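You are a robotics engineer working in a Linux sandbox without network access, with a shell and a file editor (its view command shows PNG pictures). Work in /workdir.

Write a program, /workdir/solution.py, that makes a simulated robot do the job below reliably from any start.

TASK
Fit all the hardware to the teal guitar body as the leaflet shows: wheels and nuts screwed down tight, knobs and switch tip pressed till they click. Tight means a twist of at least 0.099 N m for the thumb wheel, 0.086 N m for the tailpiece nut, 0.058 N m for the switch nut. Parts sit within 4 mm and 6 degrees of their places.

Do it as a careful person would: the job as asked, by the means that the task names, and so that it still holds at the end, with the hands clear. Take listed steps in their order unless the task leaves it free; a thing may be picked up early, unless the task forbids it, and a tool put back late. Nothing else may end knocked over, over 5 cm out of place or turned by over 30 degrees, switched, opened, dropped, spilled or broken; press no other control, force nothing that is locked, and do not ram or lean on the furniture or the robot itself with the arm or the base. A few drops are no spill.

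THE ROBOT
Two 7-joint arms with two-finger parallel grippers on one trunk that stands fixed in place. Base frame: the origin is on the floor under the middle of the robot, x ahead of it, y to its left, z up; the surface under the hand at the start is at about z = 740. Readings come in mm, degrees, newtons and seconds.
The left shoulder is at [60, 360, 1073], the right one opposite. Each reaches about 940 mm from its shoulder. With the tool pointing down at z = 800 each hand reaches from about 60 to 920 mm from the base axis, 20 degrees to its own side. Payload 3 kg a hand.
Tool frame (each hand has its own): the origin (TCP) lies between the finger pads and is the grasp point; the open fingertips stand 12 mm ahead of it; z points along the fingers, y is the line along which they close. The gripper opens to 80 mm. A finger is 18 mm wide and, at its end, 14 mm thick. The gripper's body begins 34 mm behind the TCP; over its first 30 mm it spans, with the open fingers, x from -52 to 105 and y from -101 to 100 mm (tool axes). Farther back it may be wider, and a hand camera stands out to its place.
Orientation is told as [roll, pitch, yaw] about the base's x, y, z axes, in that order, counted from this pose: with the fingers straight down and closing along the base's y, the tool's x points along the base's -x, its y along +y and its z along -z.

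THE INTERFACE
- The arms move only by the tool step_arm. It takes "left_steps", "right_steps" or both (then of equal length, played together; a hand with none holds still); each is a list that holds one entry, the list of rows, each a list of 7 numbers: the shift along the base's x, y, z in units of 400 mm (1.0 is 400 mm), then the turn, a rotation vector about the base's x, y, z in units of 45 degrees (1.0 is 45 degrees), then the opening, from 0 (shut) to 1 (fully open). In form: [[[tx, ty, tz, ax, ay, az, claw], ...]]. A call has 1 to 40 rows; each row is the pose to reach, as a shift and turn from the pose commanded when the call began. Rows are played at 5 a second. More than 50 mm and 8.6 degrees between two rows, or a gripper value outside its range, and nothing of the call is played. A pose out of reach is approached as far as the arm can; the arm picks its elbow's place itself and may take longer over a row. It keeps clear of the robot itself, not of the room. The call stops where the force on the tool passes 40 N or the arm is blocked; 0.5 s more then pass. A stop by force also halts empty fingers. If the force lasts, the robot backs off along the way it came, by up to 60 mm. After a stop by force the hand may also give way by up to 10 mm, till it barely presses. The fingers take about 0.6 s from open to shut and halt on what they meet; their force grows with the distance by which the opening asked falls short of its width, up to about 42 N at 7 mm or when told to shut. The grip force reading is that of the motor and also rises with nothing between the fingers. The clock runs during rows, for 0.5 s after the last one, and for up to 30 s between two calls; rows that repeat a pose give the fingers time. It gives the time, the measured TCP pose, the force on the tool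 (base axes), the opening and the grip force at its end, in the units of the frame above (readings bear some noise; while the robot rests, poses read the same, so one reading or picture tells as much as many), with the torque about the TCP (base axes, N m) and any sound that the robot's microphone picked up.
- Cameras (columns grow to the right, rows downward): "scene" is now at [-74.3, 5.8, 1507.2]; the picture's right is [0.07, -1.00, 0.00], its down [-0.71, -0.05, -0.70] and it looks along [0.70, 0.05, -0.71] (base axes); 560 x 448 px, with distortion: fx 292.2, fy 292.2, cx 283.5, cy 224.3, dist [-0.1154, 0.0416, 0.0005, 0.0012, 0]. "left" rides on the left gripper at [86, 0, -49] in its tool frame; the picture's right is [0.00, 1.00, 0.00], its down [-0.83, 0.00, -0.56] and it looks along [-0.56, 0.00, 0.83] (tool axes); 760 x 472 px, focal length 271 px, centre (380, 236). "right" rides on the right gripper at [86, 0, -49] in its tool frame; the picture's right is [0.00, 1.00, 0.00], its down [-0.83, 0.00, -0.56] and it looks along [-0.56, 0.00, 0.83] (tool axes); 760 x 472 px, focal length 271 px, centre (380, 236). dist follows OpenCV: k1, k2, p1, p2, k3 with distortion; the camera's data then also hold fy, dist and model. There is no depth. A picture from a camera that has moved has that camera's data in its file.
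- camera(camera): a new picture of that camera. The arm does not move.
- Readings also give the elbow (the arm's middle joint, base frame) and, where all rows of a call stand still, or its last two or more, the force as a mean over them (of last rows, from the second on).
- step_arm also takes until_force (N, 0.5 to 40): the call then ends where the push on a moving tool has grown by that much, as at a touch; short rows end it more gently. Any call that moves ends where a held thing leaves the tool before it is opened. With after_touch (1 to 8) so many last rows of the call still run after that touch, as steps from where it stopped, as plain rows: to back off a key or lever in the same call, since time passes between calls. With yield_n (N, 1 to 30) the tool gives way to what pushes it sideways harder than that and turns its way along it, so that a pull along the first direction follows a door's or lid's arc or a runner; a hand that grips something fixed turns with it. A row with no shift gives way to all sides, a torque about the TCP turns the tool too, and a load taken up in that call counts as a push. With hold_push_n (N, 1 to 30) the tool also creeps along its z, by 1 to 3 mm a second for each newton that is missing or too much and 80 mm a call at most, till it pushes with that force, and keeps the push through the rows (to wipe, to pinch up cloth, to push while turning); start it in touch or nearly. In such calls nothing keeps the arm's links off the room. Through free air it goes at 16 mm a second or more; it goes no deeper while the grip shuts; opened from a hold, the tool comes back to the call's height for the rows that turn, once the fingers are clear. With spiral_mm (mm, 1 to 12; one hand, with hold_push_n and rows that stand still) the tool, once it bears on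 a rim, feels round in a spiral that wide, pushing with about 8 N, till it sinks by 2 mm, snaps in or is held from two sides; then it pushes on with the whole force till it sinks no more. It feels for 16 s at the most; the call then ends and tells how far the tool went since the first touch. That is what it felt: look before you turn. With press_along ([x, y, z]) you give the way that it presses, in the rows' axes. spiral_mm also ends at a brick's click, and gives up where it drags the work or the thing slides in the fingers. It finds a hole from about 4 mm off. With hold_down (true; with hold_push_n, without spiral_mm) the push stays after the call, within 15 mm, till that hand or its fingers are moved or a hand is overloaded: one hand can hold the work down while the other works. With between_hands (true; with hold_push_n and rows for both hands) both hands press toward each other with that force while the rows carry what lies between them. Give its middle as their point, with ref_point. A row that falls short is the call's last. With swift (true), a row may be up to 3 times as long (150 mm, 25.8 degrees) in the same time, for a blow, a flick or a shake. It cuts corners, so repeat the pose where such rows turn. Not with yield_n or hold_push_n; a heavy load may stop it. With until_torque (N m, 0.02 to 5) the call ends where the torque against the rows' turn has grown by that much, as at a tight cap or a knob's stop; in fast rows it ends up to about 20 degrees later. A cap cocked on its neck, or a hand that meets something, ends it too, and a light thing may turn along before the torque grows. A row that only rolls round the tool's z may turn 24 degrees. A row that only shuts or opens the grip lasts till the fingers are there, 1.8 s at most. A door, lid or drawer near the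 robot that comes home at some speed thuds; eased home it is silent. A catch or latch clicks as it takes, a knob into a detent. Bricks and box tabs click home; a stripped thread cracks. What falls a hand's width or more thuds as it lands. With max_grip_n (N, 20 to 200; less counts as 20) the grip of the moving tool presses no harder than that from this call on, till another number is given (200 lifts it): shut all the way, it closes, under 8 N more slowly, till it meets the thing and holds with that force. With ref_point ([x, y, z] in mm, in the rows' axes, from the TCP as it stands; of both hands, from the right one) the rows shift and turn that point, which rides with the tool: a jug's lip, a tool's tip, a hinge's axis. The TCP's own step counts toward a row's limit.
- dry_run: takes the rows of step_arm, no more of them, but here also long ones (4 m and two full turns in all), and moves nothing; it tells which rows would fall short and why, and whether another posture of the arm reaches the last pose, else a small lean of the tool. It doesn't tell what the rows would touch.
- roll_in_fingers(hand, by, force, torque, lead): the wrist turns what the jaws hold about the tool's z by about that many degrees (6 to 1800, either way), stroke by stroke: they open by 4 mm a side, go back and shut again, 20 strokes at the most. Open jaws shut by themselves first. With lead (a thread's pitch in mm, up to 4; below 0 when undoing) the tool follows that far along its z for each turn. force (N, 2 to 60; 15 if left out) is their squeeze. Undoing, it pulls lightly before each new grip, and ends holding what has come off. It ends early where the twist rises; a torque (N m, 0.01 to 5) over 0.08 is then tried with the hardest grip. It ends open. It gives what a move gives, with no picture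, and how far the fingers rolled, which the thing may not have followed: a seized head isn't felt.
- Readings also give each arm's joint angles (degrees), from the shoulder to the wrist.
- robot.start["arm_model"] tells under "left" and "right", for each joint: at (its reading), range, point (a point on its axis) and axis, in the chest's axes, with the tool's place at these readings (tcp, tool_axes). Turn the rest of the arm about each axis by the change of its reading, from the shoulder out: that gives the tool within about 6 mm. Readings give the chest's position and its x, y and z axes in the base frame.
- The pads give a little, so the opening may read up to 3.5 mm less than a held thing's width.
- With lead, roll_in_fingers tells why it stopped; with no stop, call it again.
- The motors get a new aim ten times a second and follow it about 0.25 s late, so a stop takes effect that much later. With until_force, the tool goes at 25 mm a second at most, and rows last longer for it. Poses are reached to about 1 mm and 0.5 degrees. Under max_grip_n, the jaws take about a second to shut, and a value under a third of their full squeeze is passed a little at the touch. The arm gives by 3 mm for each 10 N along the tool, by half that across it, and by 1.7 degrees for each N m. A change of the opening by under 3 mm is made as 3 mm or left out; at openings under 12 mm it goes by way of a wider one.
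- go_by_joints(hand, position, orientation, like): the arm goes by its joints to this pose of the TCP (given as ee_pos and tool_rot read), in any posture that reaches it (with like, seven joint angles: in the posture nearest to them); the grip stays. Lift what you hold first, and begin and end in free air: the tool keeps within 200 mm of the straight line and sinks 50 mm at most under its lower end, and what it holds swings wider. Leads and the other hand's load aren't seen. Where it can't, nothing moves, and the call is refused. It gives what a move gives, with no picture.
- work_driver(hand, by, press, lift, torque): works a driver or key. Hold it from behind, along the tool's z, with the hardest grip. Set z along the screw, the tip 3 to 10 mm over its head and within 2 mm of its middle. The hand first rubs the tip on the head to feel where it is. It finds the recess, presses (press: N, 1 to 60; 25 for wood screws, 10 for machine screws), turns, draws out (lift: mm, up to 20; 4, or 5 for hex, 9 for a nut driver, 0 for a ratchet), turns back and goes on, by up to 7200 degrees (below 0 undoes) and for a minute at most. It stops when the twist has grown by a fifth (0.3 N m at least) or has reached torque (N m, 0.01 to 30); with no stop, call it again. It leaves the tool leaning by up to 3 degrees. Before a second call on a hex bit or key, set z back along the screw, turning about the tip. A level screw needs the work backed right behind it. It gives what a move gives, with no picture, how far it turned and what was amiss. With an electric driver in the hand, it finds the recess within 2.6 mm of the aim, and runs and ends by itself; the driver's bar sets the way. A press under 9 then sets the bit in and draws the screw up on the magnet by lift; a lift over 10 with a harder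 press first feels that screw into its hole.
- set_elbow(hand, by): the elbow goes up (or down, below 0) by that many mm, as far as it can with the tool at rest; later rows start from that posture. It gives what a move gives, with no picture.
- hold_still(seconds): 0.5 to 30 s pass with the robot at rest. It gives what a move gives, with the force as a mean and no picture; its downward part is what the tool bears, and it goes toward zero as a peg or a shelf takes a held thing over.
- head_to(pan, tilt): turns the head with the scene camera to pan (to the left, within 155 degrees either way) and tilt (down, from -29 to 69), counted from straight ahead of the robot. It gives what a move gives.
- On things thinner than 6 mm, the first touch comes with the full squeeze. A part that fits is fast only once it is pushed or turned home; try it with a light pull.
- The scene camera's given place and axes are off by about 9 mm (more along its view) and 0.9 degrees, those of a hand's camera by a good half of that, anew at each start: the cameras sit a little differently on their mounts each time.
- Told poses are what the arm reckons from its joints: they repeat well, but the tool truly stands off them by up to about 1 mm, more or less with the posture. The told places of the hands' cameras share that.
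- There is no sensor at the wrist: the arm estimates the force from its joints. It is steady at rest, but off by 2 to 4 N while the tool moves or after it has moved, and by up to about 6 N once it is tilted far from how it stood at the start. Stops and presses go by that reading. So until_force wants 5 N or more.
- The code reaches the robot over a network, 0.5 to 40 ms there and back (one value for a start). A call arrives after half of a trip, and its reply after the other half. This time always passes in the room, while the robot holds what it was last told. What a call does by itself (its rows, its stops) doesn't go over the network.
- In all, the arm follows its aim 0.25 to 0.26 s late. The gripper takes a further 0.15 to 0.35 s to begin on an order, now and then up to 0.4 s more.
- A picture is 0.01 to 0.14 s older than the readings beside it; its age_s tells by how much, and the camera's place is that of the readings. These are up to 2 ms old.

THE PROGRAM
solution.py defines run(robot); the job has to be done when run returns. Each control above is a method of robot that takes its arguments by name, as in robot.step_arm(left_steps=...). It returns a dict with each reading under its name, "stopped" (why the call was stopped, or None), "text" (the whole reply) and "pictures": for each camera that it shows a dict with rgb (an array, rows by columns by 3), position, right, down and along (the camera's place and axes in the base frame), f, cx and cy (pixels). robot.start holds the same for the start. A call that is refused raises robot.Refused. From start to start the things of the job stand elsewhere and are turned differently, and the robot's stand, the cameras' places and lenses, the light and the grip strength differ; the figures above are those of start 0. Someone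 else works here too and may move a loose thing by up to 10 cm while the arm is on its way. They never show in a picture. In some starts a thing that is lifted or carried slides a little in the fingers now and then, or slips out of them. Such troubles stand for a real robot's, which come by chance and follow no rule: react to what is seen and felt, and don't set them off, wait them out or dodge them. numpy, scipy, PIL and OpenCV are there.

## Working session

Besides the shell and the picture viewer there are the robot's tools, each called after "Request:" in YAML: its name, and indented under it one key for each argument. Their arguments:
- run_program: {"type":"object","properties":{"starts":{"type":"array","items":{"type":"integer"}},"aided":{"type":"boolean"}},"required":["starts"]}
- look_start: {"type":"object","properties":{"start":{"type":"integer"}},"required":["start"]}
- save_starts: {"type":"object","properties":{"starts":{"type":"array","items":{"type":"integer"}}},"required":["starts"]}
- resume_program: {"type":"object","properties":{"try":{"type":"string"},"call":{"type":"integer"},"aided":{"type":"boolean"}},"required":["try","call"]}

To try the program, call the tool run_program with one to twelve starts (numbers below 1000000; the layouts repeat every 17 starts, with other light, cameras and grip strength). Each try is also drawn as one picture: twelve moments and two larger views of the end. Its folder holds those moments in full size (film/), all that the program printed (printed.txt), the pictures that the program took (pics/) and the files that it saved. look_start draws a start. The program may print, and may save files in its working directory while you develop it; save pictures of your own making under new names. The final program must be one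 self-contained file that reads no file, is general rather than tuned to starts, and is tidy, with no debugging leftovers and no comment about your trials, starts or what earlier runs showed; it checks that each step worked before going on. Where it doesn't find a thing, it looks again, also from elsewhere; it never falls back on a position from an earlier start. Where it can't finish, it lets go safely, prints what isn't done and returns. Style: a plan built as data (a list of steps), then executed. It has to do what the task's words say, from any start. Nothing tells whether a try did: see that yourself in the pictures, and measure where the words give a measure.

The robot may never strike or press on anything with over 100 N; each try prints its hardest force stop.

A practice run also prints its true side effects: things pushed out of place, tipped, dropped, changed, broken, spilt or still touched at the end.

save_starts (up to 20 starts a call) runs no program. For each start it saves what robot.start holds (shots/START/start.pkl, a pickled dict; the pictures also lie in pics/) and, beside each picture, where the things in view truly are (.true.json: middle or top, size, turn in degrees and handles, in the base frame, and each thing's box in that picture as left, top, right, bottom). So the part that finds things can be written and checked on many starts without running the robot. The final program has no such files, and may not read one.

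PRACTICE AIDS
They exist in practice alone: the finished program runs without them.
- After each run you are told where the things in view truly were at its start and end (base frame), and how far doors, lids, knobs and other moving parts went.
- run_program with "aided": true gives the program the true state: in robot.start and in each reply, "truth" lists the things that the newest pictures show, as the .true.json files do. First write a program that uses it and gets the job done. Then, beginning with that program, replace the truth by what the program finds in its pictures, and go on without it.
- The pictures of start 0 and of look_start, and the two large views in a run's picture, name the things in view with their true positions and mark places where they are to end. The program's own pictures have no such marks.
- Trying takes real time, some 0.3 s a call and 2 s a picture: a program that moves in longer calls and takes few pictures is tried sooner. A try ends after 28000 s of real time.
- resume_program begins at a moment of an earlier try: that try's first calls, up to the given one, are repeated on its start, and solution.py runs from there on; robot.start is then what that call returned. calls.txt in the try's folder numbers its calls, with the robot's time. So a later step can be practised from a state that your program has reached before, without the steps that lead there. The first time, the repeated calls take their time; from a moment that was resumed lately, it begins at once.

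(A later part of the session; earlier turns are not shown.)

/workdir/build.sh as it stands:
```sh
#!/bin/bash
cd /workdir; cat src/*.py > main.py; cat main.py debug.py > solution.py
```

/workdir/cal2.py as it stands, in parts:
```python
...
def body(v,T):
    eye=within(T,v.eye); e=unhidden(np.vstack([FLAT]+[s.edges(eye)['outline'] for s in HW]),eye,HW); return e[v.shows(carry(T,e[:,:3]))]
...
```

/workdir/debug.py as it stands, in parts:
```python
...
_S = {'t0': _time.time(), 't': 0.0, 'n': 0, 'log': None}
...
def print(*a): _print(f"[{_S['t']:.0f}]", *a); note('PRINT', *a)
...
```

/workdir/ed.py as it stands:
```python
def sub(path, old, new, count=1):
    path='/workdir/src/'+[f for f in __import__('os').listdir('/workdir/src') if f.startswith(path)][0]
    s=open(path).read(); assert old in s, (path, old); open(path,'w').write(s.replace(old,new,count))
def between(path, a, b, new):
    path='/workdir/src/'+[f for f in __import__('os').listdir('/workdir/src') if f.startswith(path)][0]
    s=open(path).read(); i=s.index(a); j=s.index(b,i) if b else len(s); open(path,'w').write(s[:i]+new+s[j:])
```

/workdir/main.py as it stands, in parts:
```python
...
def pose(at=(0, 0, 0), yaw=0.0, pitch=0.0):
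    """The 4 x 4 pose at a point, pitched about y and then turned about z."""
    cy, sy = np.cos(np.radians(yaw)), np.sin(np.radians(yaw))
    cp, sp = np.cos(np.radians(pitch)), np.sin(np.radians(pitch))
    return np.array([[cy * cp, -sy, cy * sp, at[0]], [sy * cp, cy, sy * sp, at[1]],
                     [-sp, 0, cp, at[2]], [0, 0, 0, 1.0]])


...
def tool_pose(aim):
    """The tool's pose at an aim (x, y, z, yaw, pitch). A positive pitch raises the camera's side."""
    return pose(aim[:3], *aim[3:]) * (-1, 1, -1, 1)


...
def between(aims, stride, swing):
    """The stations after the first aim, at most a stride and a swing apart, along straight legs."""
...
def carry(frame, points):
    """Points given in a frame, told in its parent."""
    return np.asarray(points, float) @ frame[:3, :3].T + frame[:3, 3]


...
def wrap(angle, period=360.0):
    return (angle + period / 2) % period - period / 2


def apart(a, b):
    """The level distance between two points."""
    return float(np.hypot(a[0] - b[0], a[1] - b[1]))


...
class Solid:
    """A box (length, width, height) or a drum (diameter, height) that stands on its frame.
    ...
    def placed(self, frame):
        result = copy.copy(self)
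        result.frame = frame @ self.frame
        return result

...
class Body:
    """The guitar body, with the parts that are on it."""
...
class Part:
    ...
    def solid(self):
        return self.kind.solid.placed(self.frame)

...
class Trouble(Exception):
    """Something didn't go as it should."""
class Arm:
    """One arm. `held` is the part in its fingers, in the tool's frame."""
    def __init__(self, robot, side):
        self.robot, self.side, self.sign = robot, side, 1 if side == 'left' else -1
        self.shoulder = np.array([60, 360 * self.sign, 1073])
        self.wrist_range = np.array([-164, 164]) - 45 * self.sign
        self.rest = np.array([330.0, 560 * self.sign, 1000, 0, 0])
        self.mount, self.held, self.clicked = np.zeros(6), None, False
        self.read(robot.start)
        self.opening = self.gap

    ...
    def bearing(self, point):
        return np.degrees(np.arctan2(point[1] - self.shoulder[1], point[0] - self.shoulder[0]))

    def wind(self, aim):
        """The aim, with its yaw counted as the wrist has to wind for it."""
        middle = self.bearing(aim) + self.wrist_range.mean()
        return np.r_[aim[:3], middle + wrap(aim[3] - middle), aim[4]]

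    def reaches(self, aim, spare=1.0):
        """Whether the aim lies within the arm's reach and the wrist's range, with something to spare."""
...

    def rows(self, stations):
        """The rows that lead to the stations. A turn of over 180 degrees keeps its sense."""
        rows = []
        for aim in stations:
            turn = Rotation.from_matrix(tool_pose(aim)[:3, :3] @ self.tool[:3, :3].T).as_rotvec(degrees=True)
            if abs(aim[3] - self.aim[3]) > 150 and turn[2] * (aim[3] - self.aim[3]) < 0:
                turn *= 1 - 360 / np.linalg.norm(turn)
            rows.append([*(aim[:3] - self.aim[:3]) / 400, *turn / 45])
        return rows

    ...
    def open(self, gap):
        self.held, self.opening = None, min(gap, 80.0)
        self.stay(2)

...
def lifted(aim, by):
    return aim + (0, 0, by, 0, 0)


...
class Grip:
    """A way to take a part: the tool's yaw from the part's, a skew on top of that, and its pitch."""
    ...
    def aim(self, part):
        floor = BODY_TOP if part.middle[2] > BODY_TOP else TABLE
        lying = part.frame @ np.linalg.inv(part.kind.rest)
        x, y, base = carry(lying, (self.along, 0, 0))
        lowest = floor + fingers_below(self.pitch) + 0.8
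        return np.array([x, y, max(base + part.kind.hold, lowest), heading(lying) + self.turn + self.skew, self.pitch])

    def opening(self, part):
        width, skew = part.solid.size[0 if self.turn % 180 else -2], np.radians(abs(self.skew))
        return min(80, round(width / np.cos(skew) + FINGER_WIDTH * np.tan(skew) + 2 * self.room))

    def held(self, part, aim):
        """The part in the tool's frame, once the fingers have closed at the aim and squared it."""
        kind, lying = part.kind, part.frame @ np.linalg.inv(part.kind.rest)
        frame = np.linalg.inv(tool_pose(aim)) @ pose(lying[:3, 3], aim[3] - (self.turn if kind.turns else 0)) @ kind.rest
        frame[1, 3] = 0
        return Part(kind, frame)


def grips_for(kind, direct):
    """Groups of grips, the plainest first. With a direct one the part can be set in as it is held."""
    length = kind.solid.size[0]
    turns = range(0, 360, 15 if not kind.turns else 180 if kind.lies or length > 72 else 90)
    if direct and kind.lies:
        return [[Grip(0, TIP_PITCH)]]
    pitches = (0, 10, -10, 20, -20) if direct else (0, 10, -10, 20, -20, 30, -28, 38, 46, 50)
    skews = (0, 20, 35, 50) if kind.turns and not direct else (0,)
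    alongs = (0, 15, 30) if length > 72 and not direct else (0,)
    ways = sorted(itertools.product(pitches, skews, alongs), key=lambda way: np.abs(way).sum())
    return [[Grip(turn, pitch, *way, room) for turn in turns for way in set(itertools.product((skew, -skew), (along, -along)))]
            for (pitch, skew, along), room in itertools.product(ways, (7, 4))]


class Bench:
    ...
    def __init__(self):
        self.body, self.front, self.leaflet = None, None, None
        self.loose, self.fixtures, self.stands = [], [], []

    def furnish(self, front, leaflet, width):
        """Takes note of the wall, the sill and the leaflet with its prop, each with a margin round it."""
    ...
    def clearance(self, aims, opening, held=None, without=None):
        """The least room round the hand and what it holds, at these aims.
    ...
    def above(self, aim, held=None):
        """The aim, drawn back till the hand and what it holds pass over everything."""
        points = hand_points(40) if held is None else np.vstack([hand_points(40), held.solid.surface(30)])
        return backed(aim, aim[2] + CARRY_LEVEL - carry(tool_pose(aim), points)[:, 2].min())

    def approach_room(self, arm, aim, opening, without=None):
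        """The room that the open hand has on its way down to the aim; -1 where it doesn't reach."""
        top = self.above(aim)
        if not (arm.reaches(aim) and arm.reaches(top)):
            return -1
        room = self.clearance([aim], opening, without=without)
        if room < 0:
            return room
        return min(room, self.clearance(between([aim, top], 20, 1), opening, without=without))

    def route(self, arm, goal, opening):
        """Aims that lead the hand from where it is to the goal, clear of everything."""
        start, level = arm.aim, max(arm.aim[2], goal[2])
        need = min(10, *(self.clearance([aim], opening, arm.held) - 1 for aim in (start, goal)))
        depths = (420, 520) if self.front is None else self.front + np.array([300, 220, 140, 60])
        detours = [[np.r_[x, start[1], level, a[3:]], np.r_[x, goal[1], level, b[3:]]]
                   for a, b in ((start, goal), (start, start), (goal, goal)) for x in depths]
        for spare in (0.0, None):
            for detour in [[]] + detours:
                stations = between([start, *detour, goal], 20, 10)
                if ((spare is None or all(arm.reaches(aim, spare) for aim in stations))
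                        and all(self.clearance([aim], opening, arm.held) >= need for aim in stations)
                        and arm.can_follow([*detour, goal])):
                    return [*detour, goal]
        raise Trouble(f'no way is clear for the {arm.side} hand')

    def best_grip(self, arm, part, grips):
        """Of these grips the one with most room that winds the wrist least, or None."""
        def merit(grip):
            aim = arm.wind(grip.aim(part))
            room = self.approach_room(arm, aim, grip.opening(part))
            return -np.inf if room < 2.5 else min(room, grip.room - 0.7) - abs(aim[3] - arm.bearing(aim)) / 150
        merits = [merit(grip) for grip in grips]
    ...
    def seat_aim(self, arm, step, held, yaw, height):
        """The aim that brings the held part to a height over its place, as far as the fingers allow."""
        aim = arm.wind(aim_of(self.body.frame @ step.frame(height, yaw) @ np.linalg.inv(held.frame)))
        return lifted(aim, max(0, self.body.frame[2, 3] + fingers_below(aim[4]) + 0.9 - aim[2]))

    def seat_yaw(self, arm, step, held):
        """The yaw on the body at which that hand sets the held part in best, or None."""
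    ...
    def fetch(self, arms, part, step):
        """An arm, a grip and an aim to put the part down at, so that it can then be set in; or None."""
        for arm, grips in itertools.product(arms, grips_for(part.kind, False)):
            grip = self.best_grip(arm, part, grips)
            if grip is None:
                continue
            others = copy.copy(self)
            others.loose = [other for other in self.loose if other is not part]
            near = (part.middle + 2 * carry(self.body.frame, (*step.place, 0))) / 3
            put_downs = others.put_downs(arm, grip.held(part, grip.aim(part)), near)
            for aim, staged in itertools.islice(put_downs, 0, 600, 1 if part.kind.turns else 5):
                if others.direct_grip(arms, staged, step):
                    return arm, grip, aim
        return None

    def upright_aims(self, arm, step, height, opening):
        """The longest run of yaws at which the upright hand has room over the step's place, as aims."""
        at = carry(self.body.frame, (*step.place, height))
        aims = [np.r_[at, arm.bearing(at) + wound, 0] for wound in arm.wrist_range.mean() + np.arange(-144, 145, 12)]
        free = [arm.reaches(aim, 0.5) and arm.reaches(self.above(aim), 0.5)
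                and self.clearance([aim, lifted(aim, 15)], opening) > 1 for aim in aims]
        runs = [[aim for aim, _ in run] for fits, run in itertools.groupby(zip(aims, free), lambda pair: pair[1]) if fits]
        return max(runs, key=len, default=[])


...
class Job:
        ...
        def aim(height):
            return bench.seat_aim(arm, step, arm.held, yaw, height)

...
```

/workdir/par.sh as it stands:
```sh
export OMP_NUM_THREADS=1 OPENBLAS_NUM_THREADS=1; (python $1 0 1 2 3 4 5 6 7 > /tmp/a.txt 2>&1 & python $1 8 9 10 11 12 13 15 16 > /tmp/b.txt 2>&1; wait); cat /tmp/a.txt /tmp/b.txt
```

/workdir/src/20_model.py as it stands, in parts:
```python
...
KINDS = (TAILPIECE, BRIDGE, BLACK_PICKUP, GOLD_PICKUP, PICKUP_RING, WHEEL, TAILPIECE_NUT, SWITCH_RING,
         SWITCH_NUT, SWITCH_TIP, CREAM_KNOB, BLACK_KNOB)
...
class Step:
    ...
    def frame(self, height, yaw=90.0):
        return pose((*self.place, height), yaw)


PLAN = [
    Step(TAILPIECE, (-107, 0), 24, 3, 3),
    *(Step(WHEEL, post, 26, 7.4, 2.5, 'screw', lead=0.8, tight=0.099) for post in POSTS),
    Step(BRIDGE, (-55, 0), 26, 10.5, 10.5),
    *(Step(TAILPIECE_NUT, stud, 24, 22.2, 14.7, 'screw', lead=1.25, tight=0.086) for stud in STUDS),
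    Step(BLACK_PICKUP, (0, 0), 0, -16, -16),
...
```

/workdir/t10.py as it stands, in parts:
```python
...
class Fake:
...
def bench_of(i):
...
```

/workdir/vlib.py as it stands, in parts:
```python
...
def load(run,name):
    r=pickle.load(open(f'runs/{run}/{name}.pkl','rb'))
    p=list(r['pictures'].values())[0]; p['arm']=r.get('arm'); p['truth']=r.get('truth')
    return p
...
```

View /workdir/start0/pics/000_scene.png

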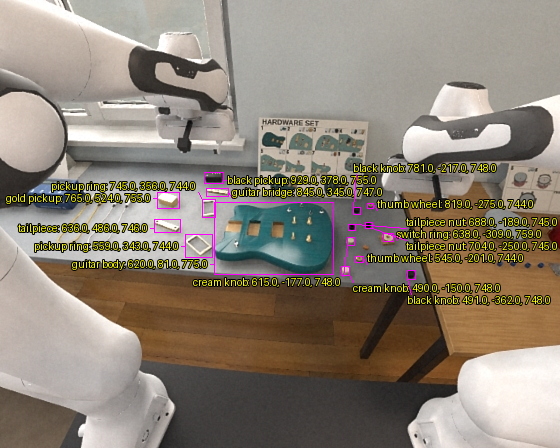

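```bash
cd /workdir && python - <<'E'
from ed import *
sub('60',"x, y, base = carry(lying, (self.along, 0, 0))","x, y, base = carry(lying @ pose(yaw=self.turn), (self.along, 0, 0))")
sub('60',"alongs = (0, 15, 30) if length > 72 and not direct else (0,)","alongs = (0,) if direct or kind.lies else (0, 15, 30) if length > 72 else (0, 6)")
sub('60',"        self.loose, self.fixtures, self.stands = [], [], []\n","        self.loose, self.fixtures, self.stands = [], [], []\n        self.caution = 1.0\n")
sub('60',"if not (arm.reaches(aim) and arm.reaches(top)):","if not (arm.reaches(aim, self.caution) and arm.reaches(top, self.caution / 2)):")
sub('60',"return -np.inf if room < 2.5 else","return -np.inf if room < 2.5 * self.caution else")
sub('60','''        for arm, grips in itertools.product(arms, grips_for(part.kind, False)):
            grip = self.best_grip(arm, part, grips)
            if grip is None:
                continue
            others = copy.copy(self)
            others.loose = [other for other in self.loose if other is not part]
''','''        daring, others = copy.copy(self), copy.copy(self)
        daring.caution, others.loose = 0.25, [other for other in self.loose if other is not part]
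        for bench, arm, grips in itertools.product((self, daring), arms, grips_for(part.kind, False)):
            grip = bench.best_grip(arm, part, grips)
            if grip is None:
                continue
''')
E
./build.sh; time ./par.sh t10.py
```

```text
0 11 black pickup[929. 378.] l t270 p-28 s0 a-6 r7 [791. 275. 771. -90. -28.] 0s | FAIL switch nut [ 934.3  -290.38] | switch tip[ 594. -228.] r t0 p0 s0 a0 r7 [ 539. -207.  753.  -30.    0.] 0s
1 13 tailpiece[926. 437.] l t180 p50 s-50 a-30 r7 [ 556.  477.  756. -150.   50.] 1s | thumb wheel[ 655. -215.] r t45 p10 s0 a0 r7 None 1s | tailpiece nut[ 694. -296.] r t120 p20 s0 a0 r7 None 2s | switch tip[ 641. -169.] r t180 p0 s0 a0 r7 [ 708. -149.  753.  120.    0.] 0s | cream knob[ 901. -244.] r t30 p-28 s0 a0 r7 [ 680. -177.  756.   30.  -28.] 1s
2 13 bridge[739. 208.] l t0 p-20 s-50 a30 r7 [584. 266. 756.  -0. -20.] 3s | black pickup[352. 410.] l t180 p10 s0 a0 r7 None 0s | switch tip[ 299. -328.] r t0 p30 s0 a0 r7 [ 508. -238.  756.  -60.   30.] 0s
3 11 thumb wheel[ 352. -336.] r t345 p10 s0 a0 r7 None 0s | bridge[687. 244.] l t0 p10 s20 a0 r7 [584. 261. 755.   0.  10.] 0s | black pickup[343. 373.] l t180 p10 s0 a0 r7 None 0s | switch tip[ 635. -250.] r t180 p0 s-35 a0 r7 [ 584. -271.  753.  120.    0.] 1s | cream knob[ 362. -401.] r t285 p10 s0 a0 r7 None 0s
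4 11 tailpiece[782. 163.] l t180 p0 s0 a-15 r7 [ 655.  294.  753. -150.    0.] 0s | bridge[773. 388.] l t180 p-28 s0 a0 r7 [ 642.  258.  756. -150.  -28.] 0s
5 11 thumb wheel[ 279. -168.] r t135 p10 s0 a0 r7 None 0s | gold pickup[326. 305.] l t270 p10 s0 a0 r7 None 0s | switch ring[ 359. -366.] r t15 p10 s0 a0 r7 None 0s | switch tip[ 568. -302.] r t180 p0 s-35 a0 r7 [ 536. -314.  753.   90.    0.] 1s | cream knob[ 295. -384.] r t45 p20 s0 a0 r7 None 0s
6 10 tailpiece[753. 271.] l t0 p-20 s0 a0 r7 None 0s | tailpiece nut[ 338. -311.] r t165 p10 s0 a0 r7 None 0s | black pickup[322. 393.] l t0 p10 s0 a0 r7 None 0s | switch tip[ 575. -332.] r t180 p10 s35 a0 r7 [ 536. -314.  755.  120.   10.] 1s | cream knob[ 286. -203.] r t210 p10 s0 a0 r7 None 0s | black knob[ 345. -368.] r t330 p10 s0 a0 r7 None 0s
7 10 switch tip[ 635. -250.] r t180 p0 s0 a0 r7 [ 636. -269.  753.  120.    0.] 0s
8 8 thumb wheel[ 344. -278.] r t0 p10 s0 a0 r7 None 0s | black pickup[319. 340.] l t90 p20 s0 a0 r7 None 0s | gold pickup[748. 284.] l t180 p-20 s0 a0 r7 None 0s | pickup ring[710. 172.] l t0 p0 s0 a-15 r7 [578. 226. 753.  -0.   0.] 0s | switch tip[ 555. -351.] r t180 p0 s0 a0 r7 [ 481. -278.  753.  120.    0.] 0s
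9 10 
10 13 bridge[799. 171.] l t180 p10 s50 a-30 r7 [ 512.  442.  755. -150.   10.] 3s | tailpiece nut[ 814. -365.] r t0 p-10 s0 a0 r7 None 1s | switch tip[ 602. -272.] r t180 p0 s0 a0 r7 [ 635. -268.  753.   90.    0.] 0s
11 13 thumb wheel[ 637. -364.] r t225 p10 s0 a0 r7 None 1s | tailpiece nut[ 594. -238.] r t75 p20 s0 a0 r7 None 2s
12 11 tailpiece[841. 322.] l t180 p-10 s0 a0 r7 None 0s | bridge[828. 236.] l t0 p-20 s-20 a0 r7 [691. 250. 756.   0. -20.] 1s | switch tip[ 684. -413.] r t0 p0 s0 a0 r7 [ 635. -254.  753.  -60.    0.] 0s
13 10 tailpiece nut[ 332. -433.] r t0 p10 s0 a0 r7 None 0s | pickup ring[316. 197.] l t0 p10 s0 a0 r7 None 0s | switch ring[ 352. -345.] r t345 p10 s0 a0 r7 None 0s | switch tip[ 399. -436.] r t180 p0 s0 a0 r7 [ 508. -292.  753.  120.    0.] 0s | cream knob[ 293. -368.] r t165 p20 s0 a0 r7 None 0s
15 10 tailpiece[861. 315.] l t0 p20 s0 a0 r7 None 0s | bridge[821. 108.] l t0 p-10 s20 a0 r7 [603. 300. 755.   0. -10.] 0s | switch tip[ 501. -394.] r t0 p0 s0 a0 r7 [ 659. -288.  753.  -60.    0.] 0s
16 16 thumb wheel[ 360. -373.] r t165 p10 s0 a0 r7 None 0s | bridge[770. 138.] l t180 p-10 s-50 a30 r7 [ 343.  192.  755. -180.  -10.] 7s | tailpiece nut[ 308. -297.] r t45 p10 s0 a0 r7 None 0s | cream knob[ 317. -228.] r t135 p10 s0 a0 r7 None 0s | black knob[ 723. -418.] r t255 p10 s0 a0 r7 None 0s | ROUTE black knob
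real	1m33.481s
user	3m0.132s
sys	0m0.476s
```

```bash
cd /workdir && cat > t16.py <<'E'
from t10 import *
B=bench_of(0); p=min(B.loose,key=lambda p:apart(p.middle,(934,-290))); a=Arm(Fake(0),'right'); B.caution=0.25
for pitch in (46,50):
  for turn in (210,225,240):
    for al in (0,6,-6):
        g=Grip(turn,pitch,0,al,7); aim=a.wind(g.aim(p)); top=B.above(aim)
        print(g,aim,a.reaches(aim,.25),a.reaches(top,.12),round(B.clearance([aim],g.opening(p)),1),B.approach_room(a,aim,g.opening(p)))
print(p.frame)
B=bench_of(16); p=min(B.loose,key=lambda p:apart(p.middle,(723,-418))); a=Arm(Fake(16),'right')
for st in PLAN[:-1]: B.body.parts[st]=st.kind.solid.placed(st.frame(st.seat))
g=Grip(255,10); a.aim=a.rest.copy(); top=B.above(a.wind(g.aim(p))); print(top,B.front,B.leaflet.frame[:3,3]); print(B.route(a,top,g.opening(p)))
a.held=g.held(p,g.aim(p)); a.aim=B.above(lifted(a.wind(g.aim(p)),12),a.held); y=B.seat_yaw(a,PLAN[-1],a.held); goal=B.seat_aim(a,PLAN[-1],a.held,y,42); print(a.aim,goal,B.clearance([a.aim],20,a.held),B.clearance([goal],20,a.held))
print([round(B.clearance([s],20,a.held),1) for s in between([a.aim,goal],20,10)])
E
python t16.py
```

```text
Grip(turn=210, pitch=46, skew=0, along=0, room=7) [ 934.3  -290.38  755.75  210.     46.  ] False False -7.5 -1
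Grip(turn=210, pitch=46, skew=0, along=6, room=7) [ 929.11 -293.38  755.75  210.     46.  ] False False -3.9 -1
Grip(turn=210, pitch=46, skew=0, along=-6, room=7) [ 939.5  -287.38  755.75  210.     46.  ] False False -7.6 -1
Grip(turn=225, pitch=46, skew=0, along=0, room=7) [ 934.3  -290.38  755.75  225.     46.  ] False False 3.6 -1
Grip(turn=225, pitch=46, skew=0, along=6, room=7) [ 930.06 -294.62  755.75  225.     46.  ] False False 7.0 -1
Grip(turn=225, pitch=46, skew=0, along=-6, room=7) [ 938.55 -286.13  755.75  225.     46.  ] False False -0.4 -1
Grip(turn=240, pitch=46, skew=0, along=0, room=7) [ 934.3  -290.38  755.75 -120.     46.  ] False True 7.0 -1
Grip(turn=240, pitch=46, skew=0, along=6, room=7) [ 931.3  -295.57  755.75 -120.     46.  ] False True 7.0 -1
Grip(turn=240, pitch=46, skew=0, along=-6, room=7) [ 937.3  -285.18  755.75 -120.     46.  ] False True 7.1 -1
Grip(turn=210, pitch=50, skew=0, along=0, room=7) [ 934.3  -290.38  755.54  210.     50.  ] False False -6.7 -1
Grip(turn=210, pitch=50, skew=0, along=6, room=7) [ 929.11 -293.38  755.54  210.     50.  ] False False -2.2 -1
Grip(turn=210, pitch=50, skew=0, along=-6, room=7) [ 939.5  -287.38  755.54  210.     50.  ] False False -7.4 -1
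Grip(turn=225, pitch=50, skew=0, along=0, room=7) [ 934.3  -290.38  755.54  225.     50.  ] False False 5.6 -1
Grip(turn=225, pitch=50, skew=0, along=6, room=7) [ 930.06 -294.62  755.54  225.     50.  ] False False 7.0 -1
Grip(turn=225, pitch=50, skew=0, along=-6, room=7) [ 938.55 -286.13  755.54  225.     50.  ] False False 1.0 -1
Grip(turn=240, pitch=50, skew=0, along=0, room=7) [ 934.3  -290.38  755.54 -120.     50.  ] False True 7.0 -1
Grip(turn=240, pitch=50, skew=0, along=6, room=7) [ 931.3  -295.57  755.54 -120.     50.  ] False True 7.0 -1
Grip(turn=240, pitch=50, skew=0, along=-6, room=7) [ 937.3  -285.18  755.54 -120.     50.  ] False True 7.2 -1
[[   1.      0.     -0.    934.3 ]
 [  -0.      1.      0.   -290.38]
 [   0.      0.      1.    740.02]
 [   0.      0.      0.      1.  ]]
[ 727.68 -431.6   837.58  -71.     10.  ] 302.2245236496293 [ 782.03 -158.96  739.  ]
[array([ 727.68, -431.6 ,  837.58,  -71.  ,   10.  ])]
[ 727.13 -430.    840.    -71.     10.  ] [416.96  66.83 840.28 -44.9   10.  ] 16.88855512507542 28.0
[np.float64(-1.2), np.float64(-7.9), np.float64(-7.7), np.float64(-7.9), np.float64(-7.5), np.float64(-6.5), np.float64(-4.4), np.float64(4.7), np.float64(14.0), np.float64(23.2), np.float64(23.6), np.float64(8.5), np.float64(7.3), np.float64(9.2), np.float64(24.7), np.float64(27.9), np.float64(27.9), np.float64(28.1), np.float64(27.9), np.float64(27.9), np.float64(27.9), np.float64(27.9), np.float64(17.8), np.float64(15.9), np.float64(16.2), np.float64(17.5), np.float64(17.5), np.float64(23.0), np.float64(23.0), np.float64(28.0)]
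```

```bash
cd /workdir && python - <<'E'
from ed import *
between('50','    def wind(self, aim):','    def rows(self','''    def winding(self, aim):
        """How far the wrist is wound from the middle of its range at the aim."""
        tool = tool_pose(aim)
        wrist = carry(tool, (0, 0, -210))
        forearm = (wrist - self.shoulder - (0, 0, 0.2 * apart(wrist, self.shoulder))) @ tool[:3, :2]
        plain = aim[3] - self.bearing(wrist)
        return plain + wrap(np.degrees(np.arctan2(-forearm[1], -forearm[0])) - plain) - self.mid_wrist

    def wind(self, aim):
        """The aim, with its yaw counted as the wrist has to wind for it."""
        return aim - (0, 0, 0, 360 * round(self.winding(aim) / 360), 0)

    def reaches(self, aim, spare=1.0):
        """Whether the aim lies within the arm's reach and the wrist's range, with something to spare."""
        tool = tool_pose(aim)
        wrist = carry(tool, (0, 0, -210)) - self.shoulder
        along = wrist @ tool[:3, 2]
        stretch = np.hypot(along, np.linalg.norm(wrist - along * tool[:3, 2]) - 88)
        return (214 + 10 * spare < stretch < 718 - 10 * spare and abs(self.winding(aim)) < 158 - 20 * spare
                and self.sign * aim[1] > -320)

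''')
sub('50',"self.wrist_range = np.array([-164, 164]) - 45 * self.sign","self.mid_wrist = -45 * self.sign")
sub('60',"arm.wrist_range.mean() + np.arange","arm.mid_wrist + np.arange")
sub('60',"need = min(10, *","need = min(6, *")
# refused goals
sub('60',"        self.caution = 1.0\n","        self.caution, self.out_of_reach = 1.0, []\n")
sub('60','''        room = self.clearance([aim], opening, without=without)
        if room < 0:''','''        if any(other is arm and (np.abs(goal - top) < 25).all() for other, goal in self.out_of_reach):
            return -1
        room = self.clearance([aim], opening, without=without)
        if room < 0:''')
sub('60','''        raise Trouble(f'no way is clear for''','''        self.out_of_reach.append((arm, goal))
        raise Trouble(f'no way is clear for''')
E
grep -n wrist_range src/*; ./build.sh; time ./par.sh t10.py | grep "FAIL\|ROUTE\|none\|^0\|Error\|turn "
```

```text
0 11 black pickup[929. 378.] l t270 p-28 s0 a-6 r7 [791. 275. 771. -90. -28.] 0s | switch nut[ 934. -290.] r t225 p50 s0 a6 r7 [ 735. -157.  756.  -90.   50.] 2s | switch tip[ 594. -228.] r t0 p0 s0 a0 r7 [ 539. -207.  753.  -30.    0.] 0s
real	1m39.475s
user	3m9.072s
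sys	0m0.531s
```

```bash
cd /workdir && cat >> debug.py <<'E'
RESUME = None
def _table(job): return [*KINDS, *_PLAN, job.robot, *job.arms]
def _save(job):
    import pickle
    class P(pickle.Pickler):
        def persistent_id(s, o): return next((i for i, t in enumerate(_table(job)) if t is o), None)
    b = job.bench
    def flat(parts): return [(p.kind, p.frame, p.score) for p in parts]
    def solids(S): return [(s.size, s.frame) for s in S]
    with open(f"state{_S['n']:04d}.pkl", 'wb') as f:
        P(f).dump(dict(frame=b.body.frame, front=b.front, fixtures=solids(b.fixtures), leaflet=solids([b.leaflet]), stands=solids(b.stands), loose=flat(b.loose),
                       mounts=[a.mount for a in job.arms], to_do=job.to_do, arm=job.arm, done=list(b.body.parts)))
def _load(job):
    import pickle
    class U(pickle.Unpickler):
        def persistent_load(s, i): return _table(job)[i]
    d = U(open(RESUME, 'rb')).load(); b = job.bench
    b.body = Body(d['frame']); b.front = d['front']; b.fixtures = [Solid(*s) for s in d['fixtures']]; b.leaflet = Solid(*d['leaflet'][0]); b.stands = [Solid(*s) for s in d['stands']]
    b.loose = [Part(*p) for p in d['loose']]; job.to_do = d['to_do']; job.arm = d['arm']; PLAN[:] = d['to_do']
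    for a, m in zip(job.arms, d['mounts']): a.mount = m
    for st in d['done']: b.body.parts[st] = st.kind.solid.placed(st.frame(st.seat))
_survey, _carry = Job.survey, Job.carry_out
Job.survey = lambda self: _load(self) if RESUME else _survey(self)
def _carry2(self, step): _save(self); _carry(self, step)
Job.carry_out = _carry2
E
./build.sh; python -c "import solution"
```

```text
(no output)
```

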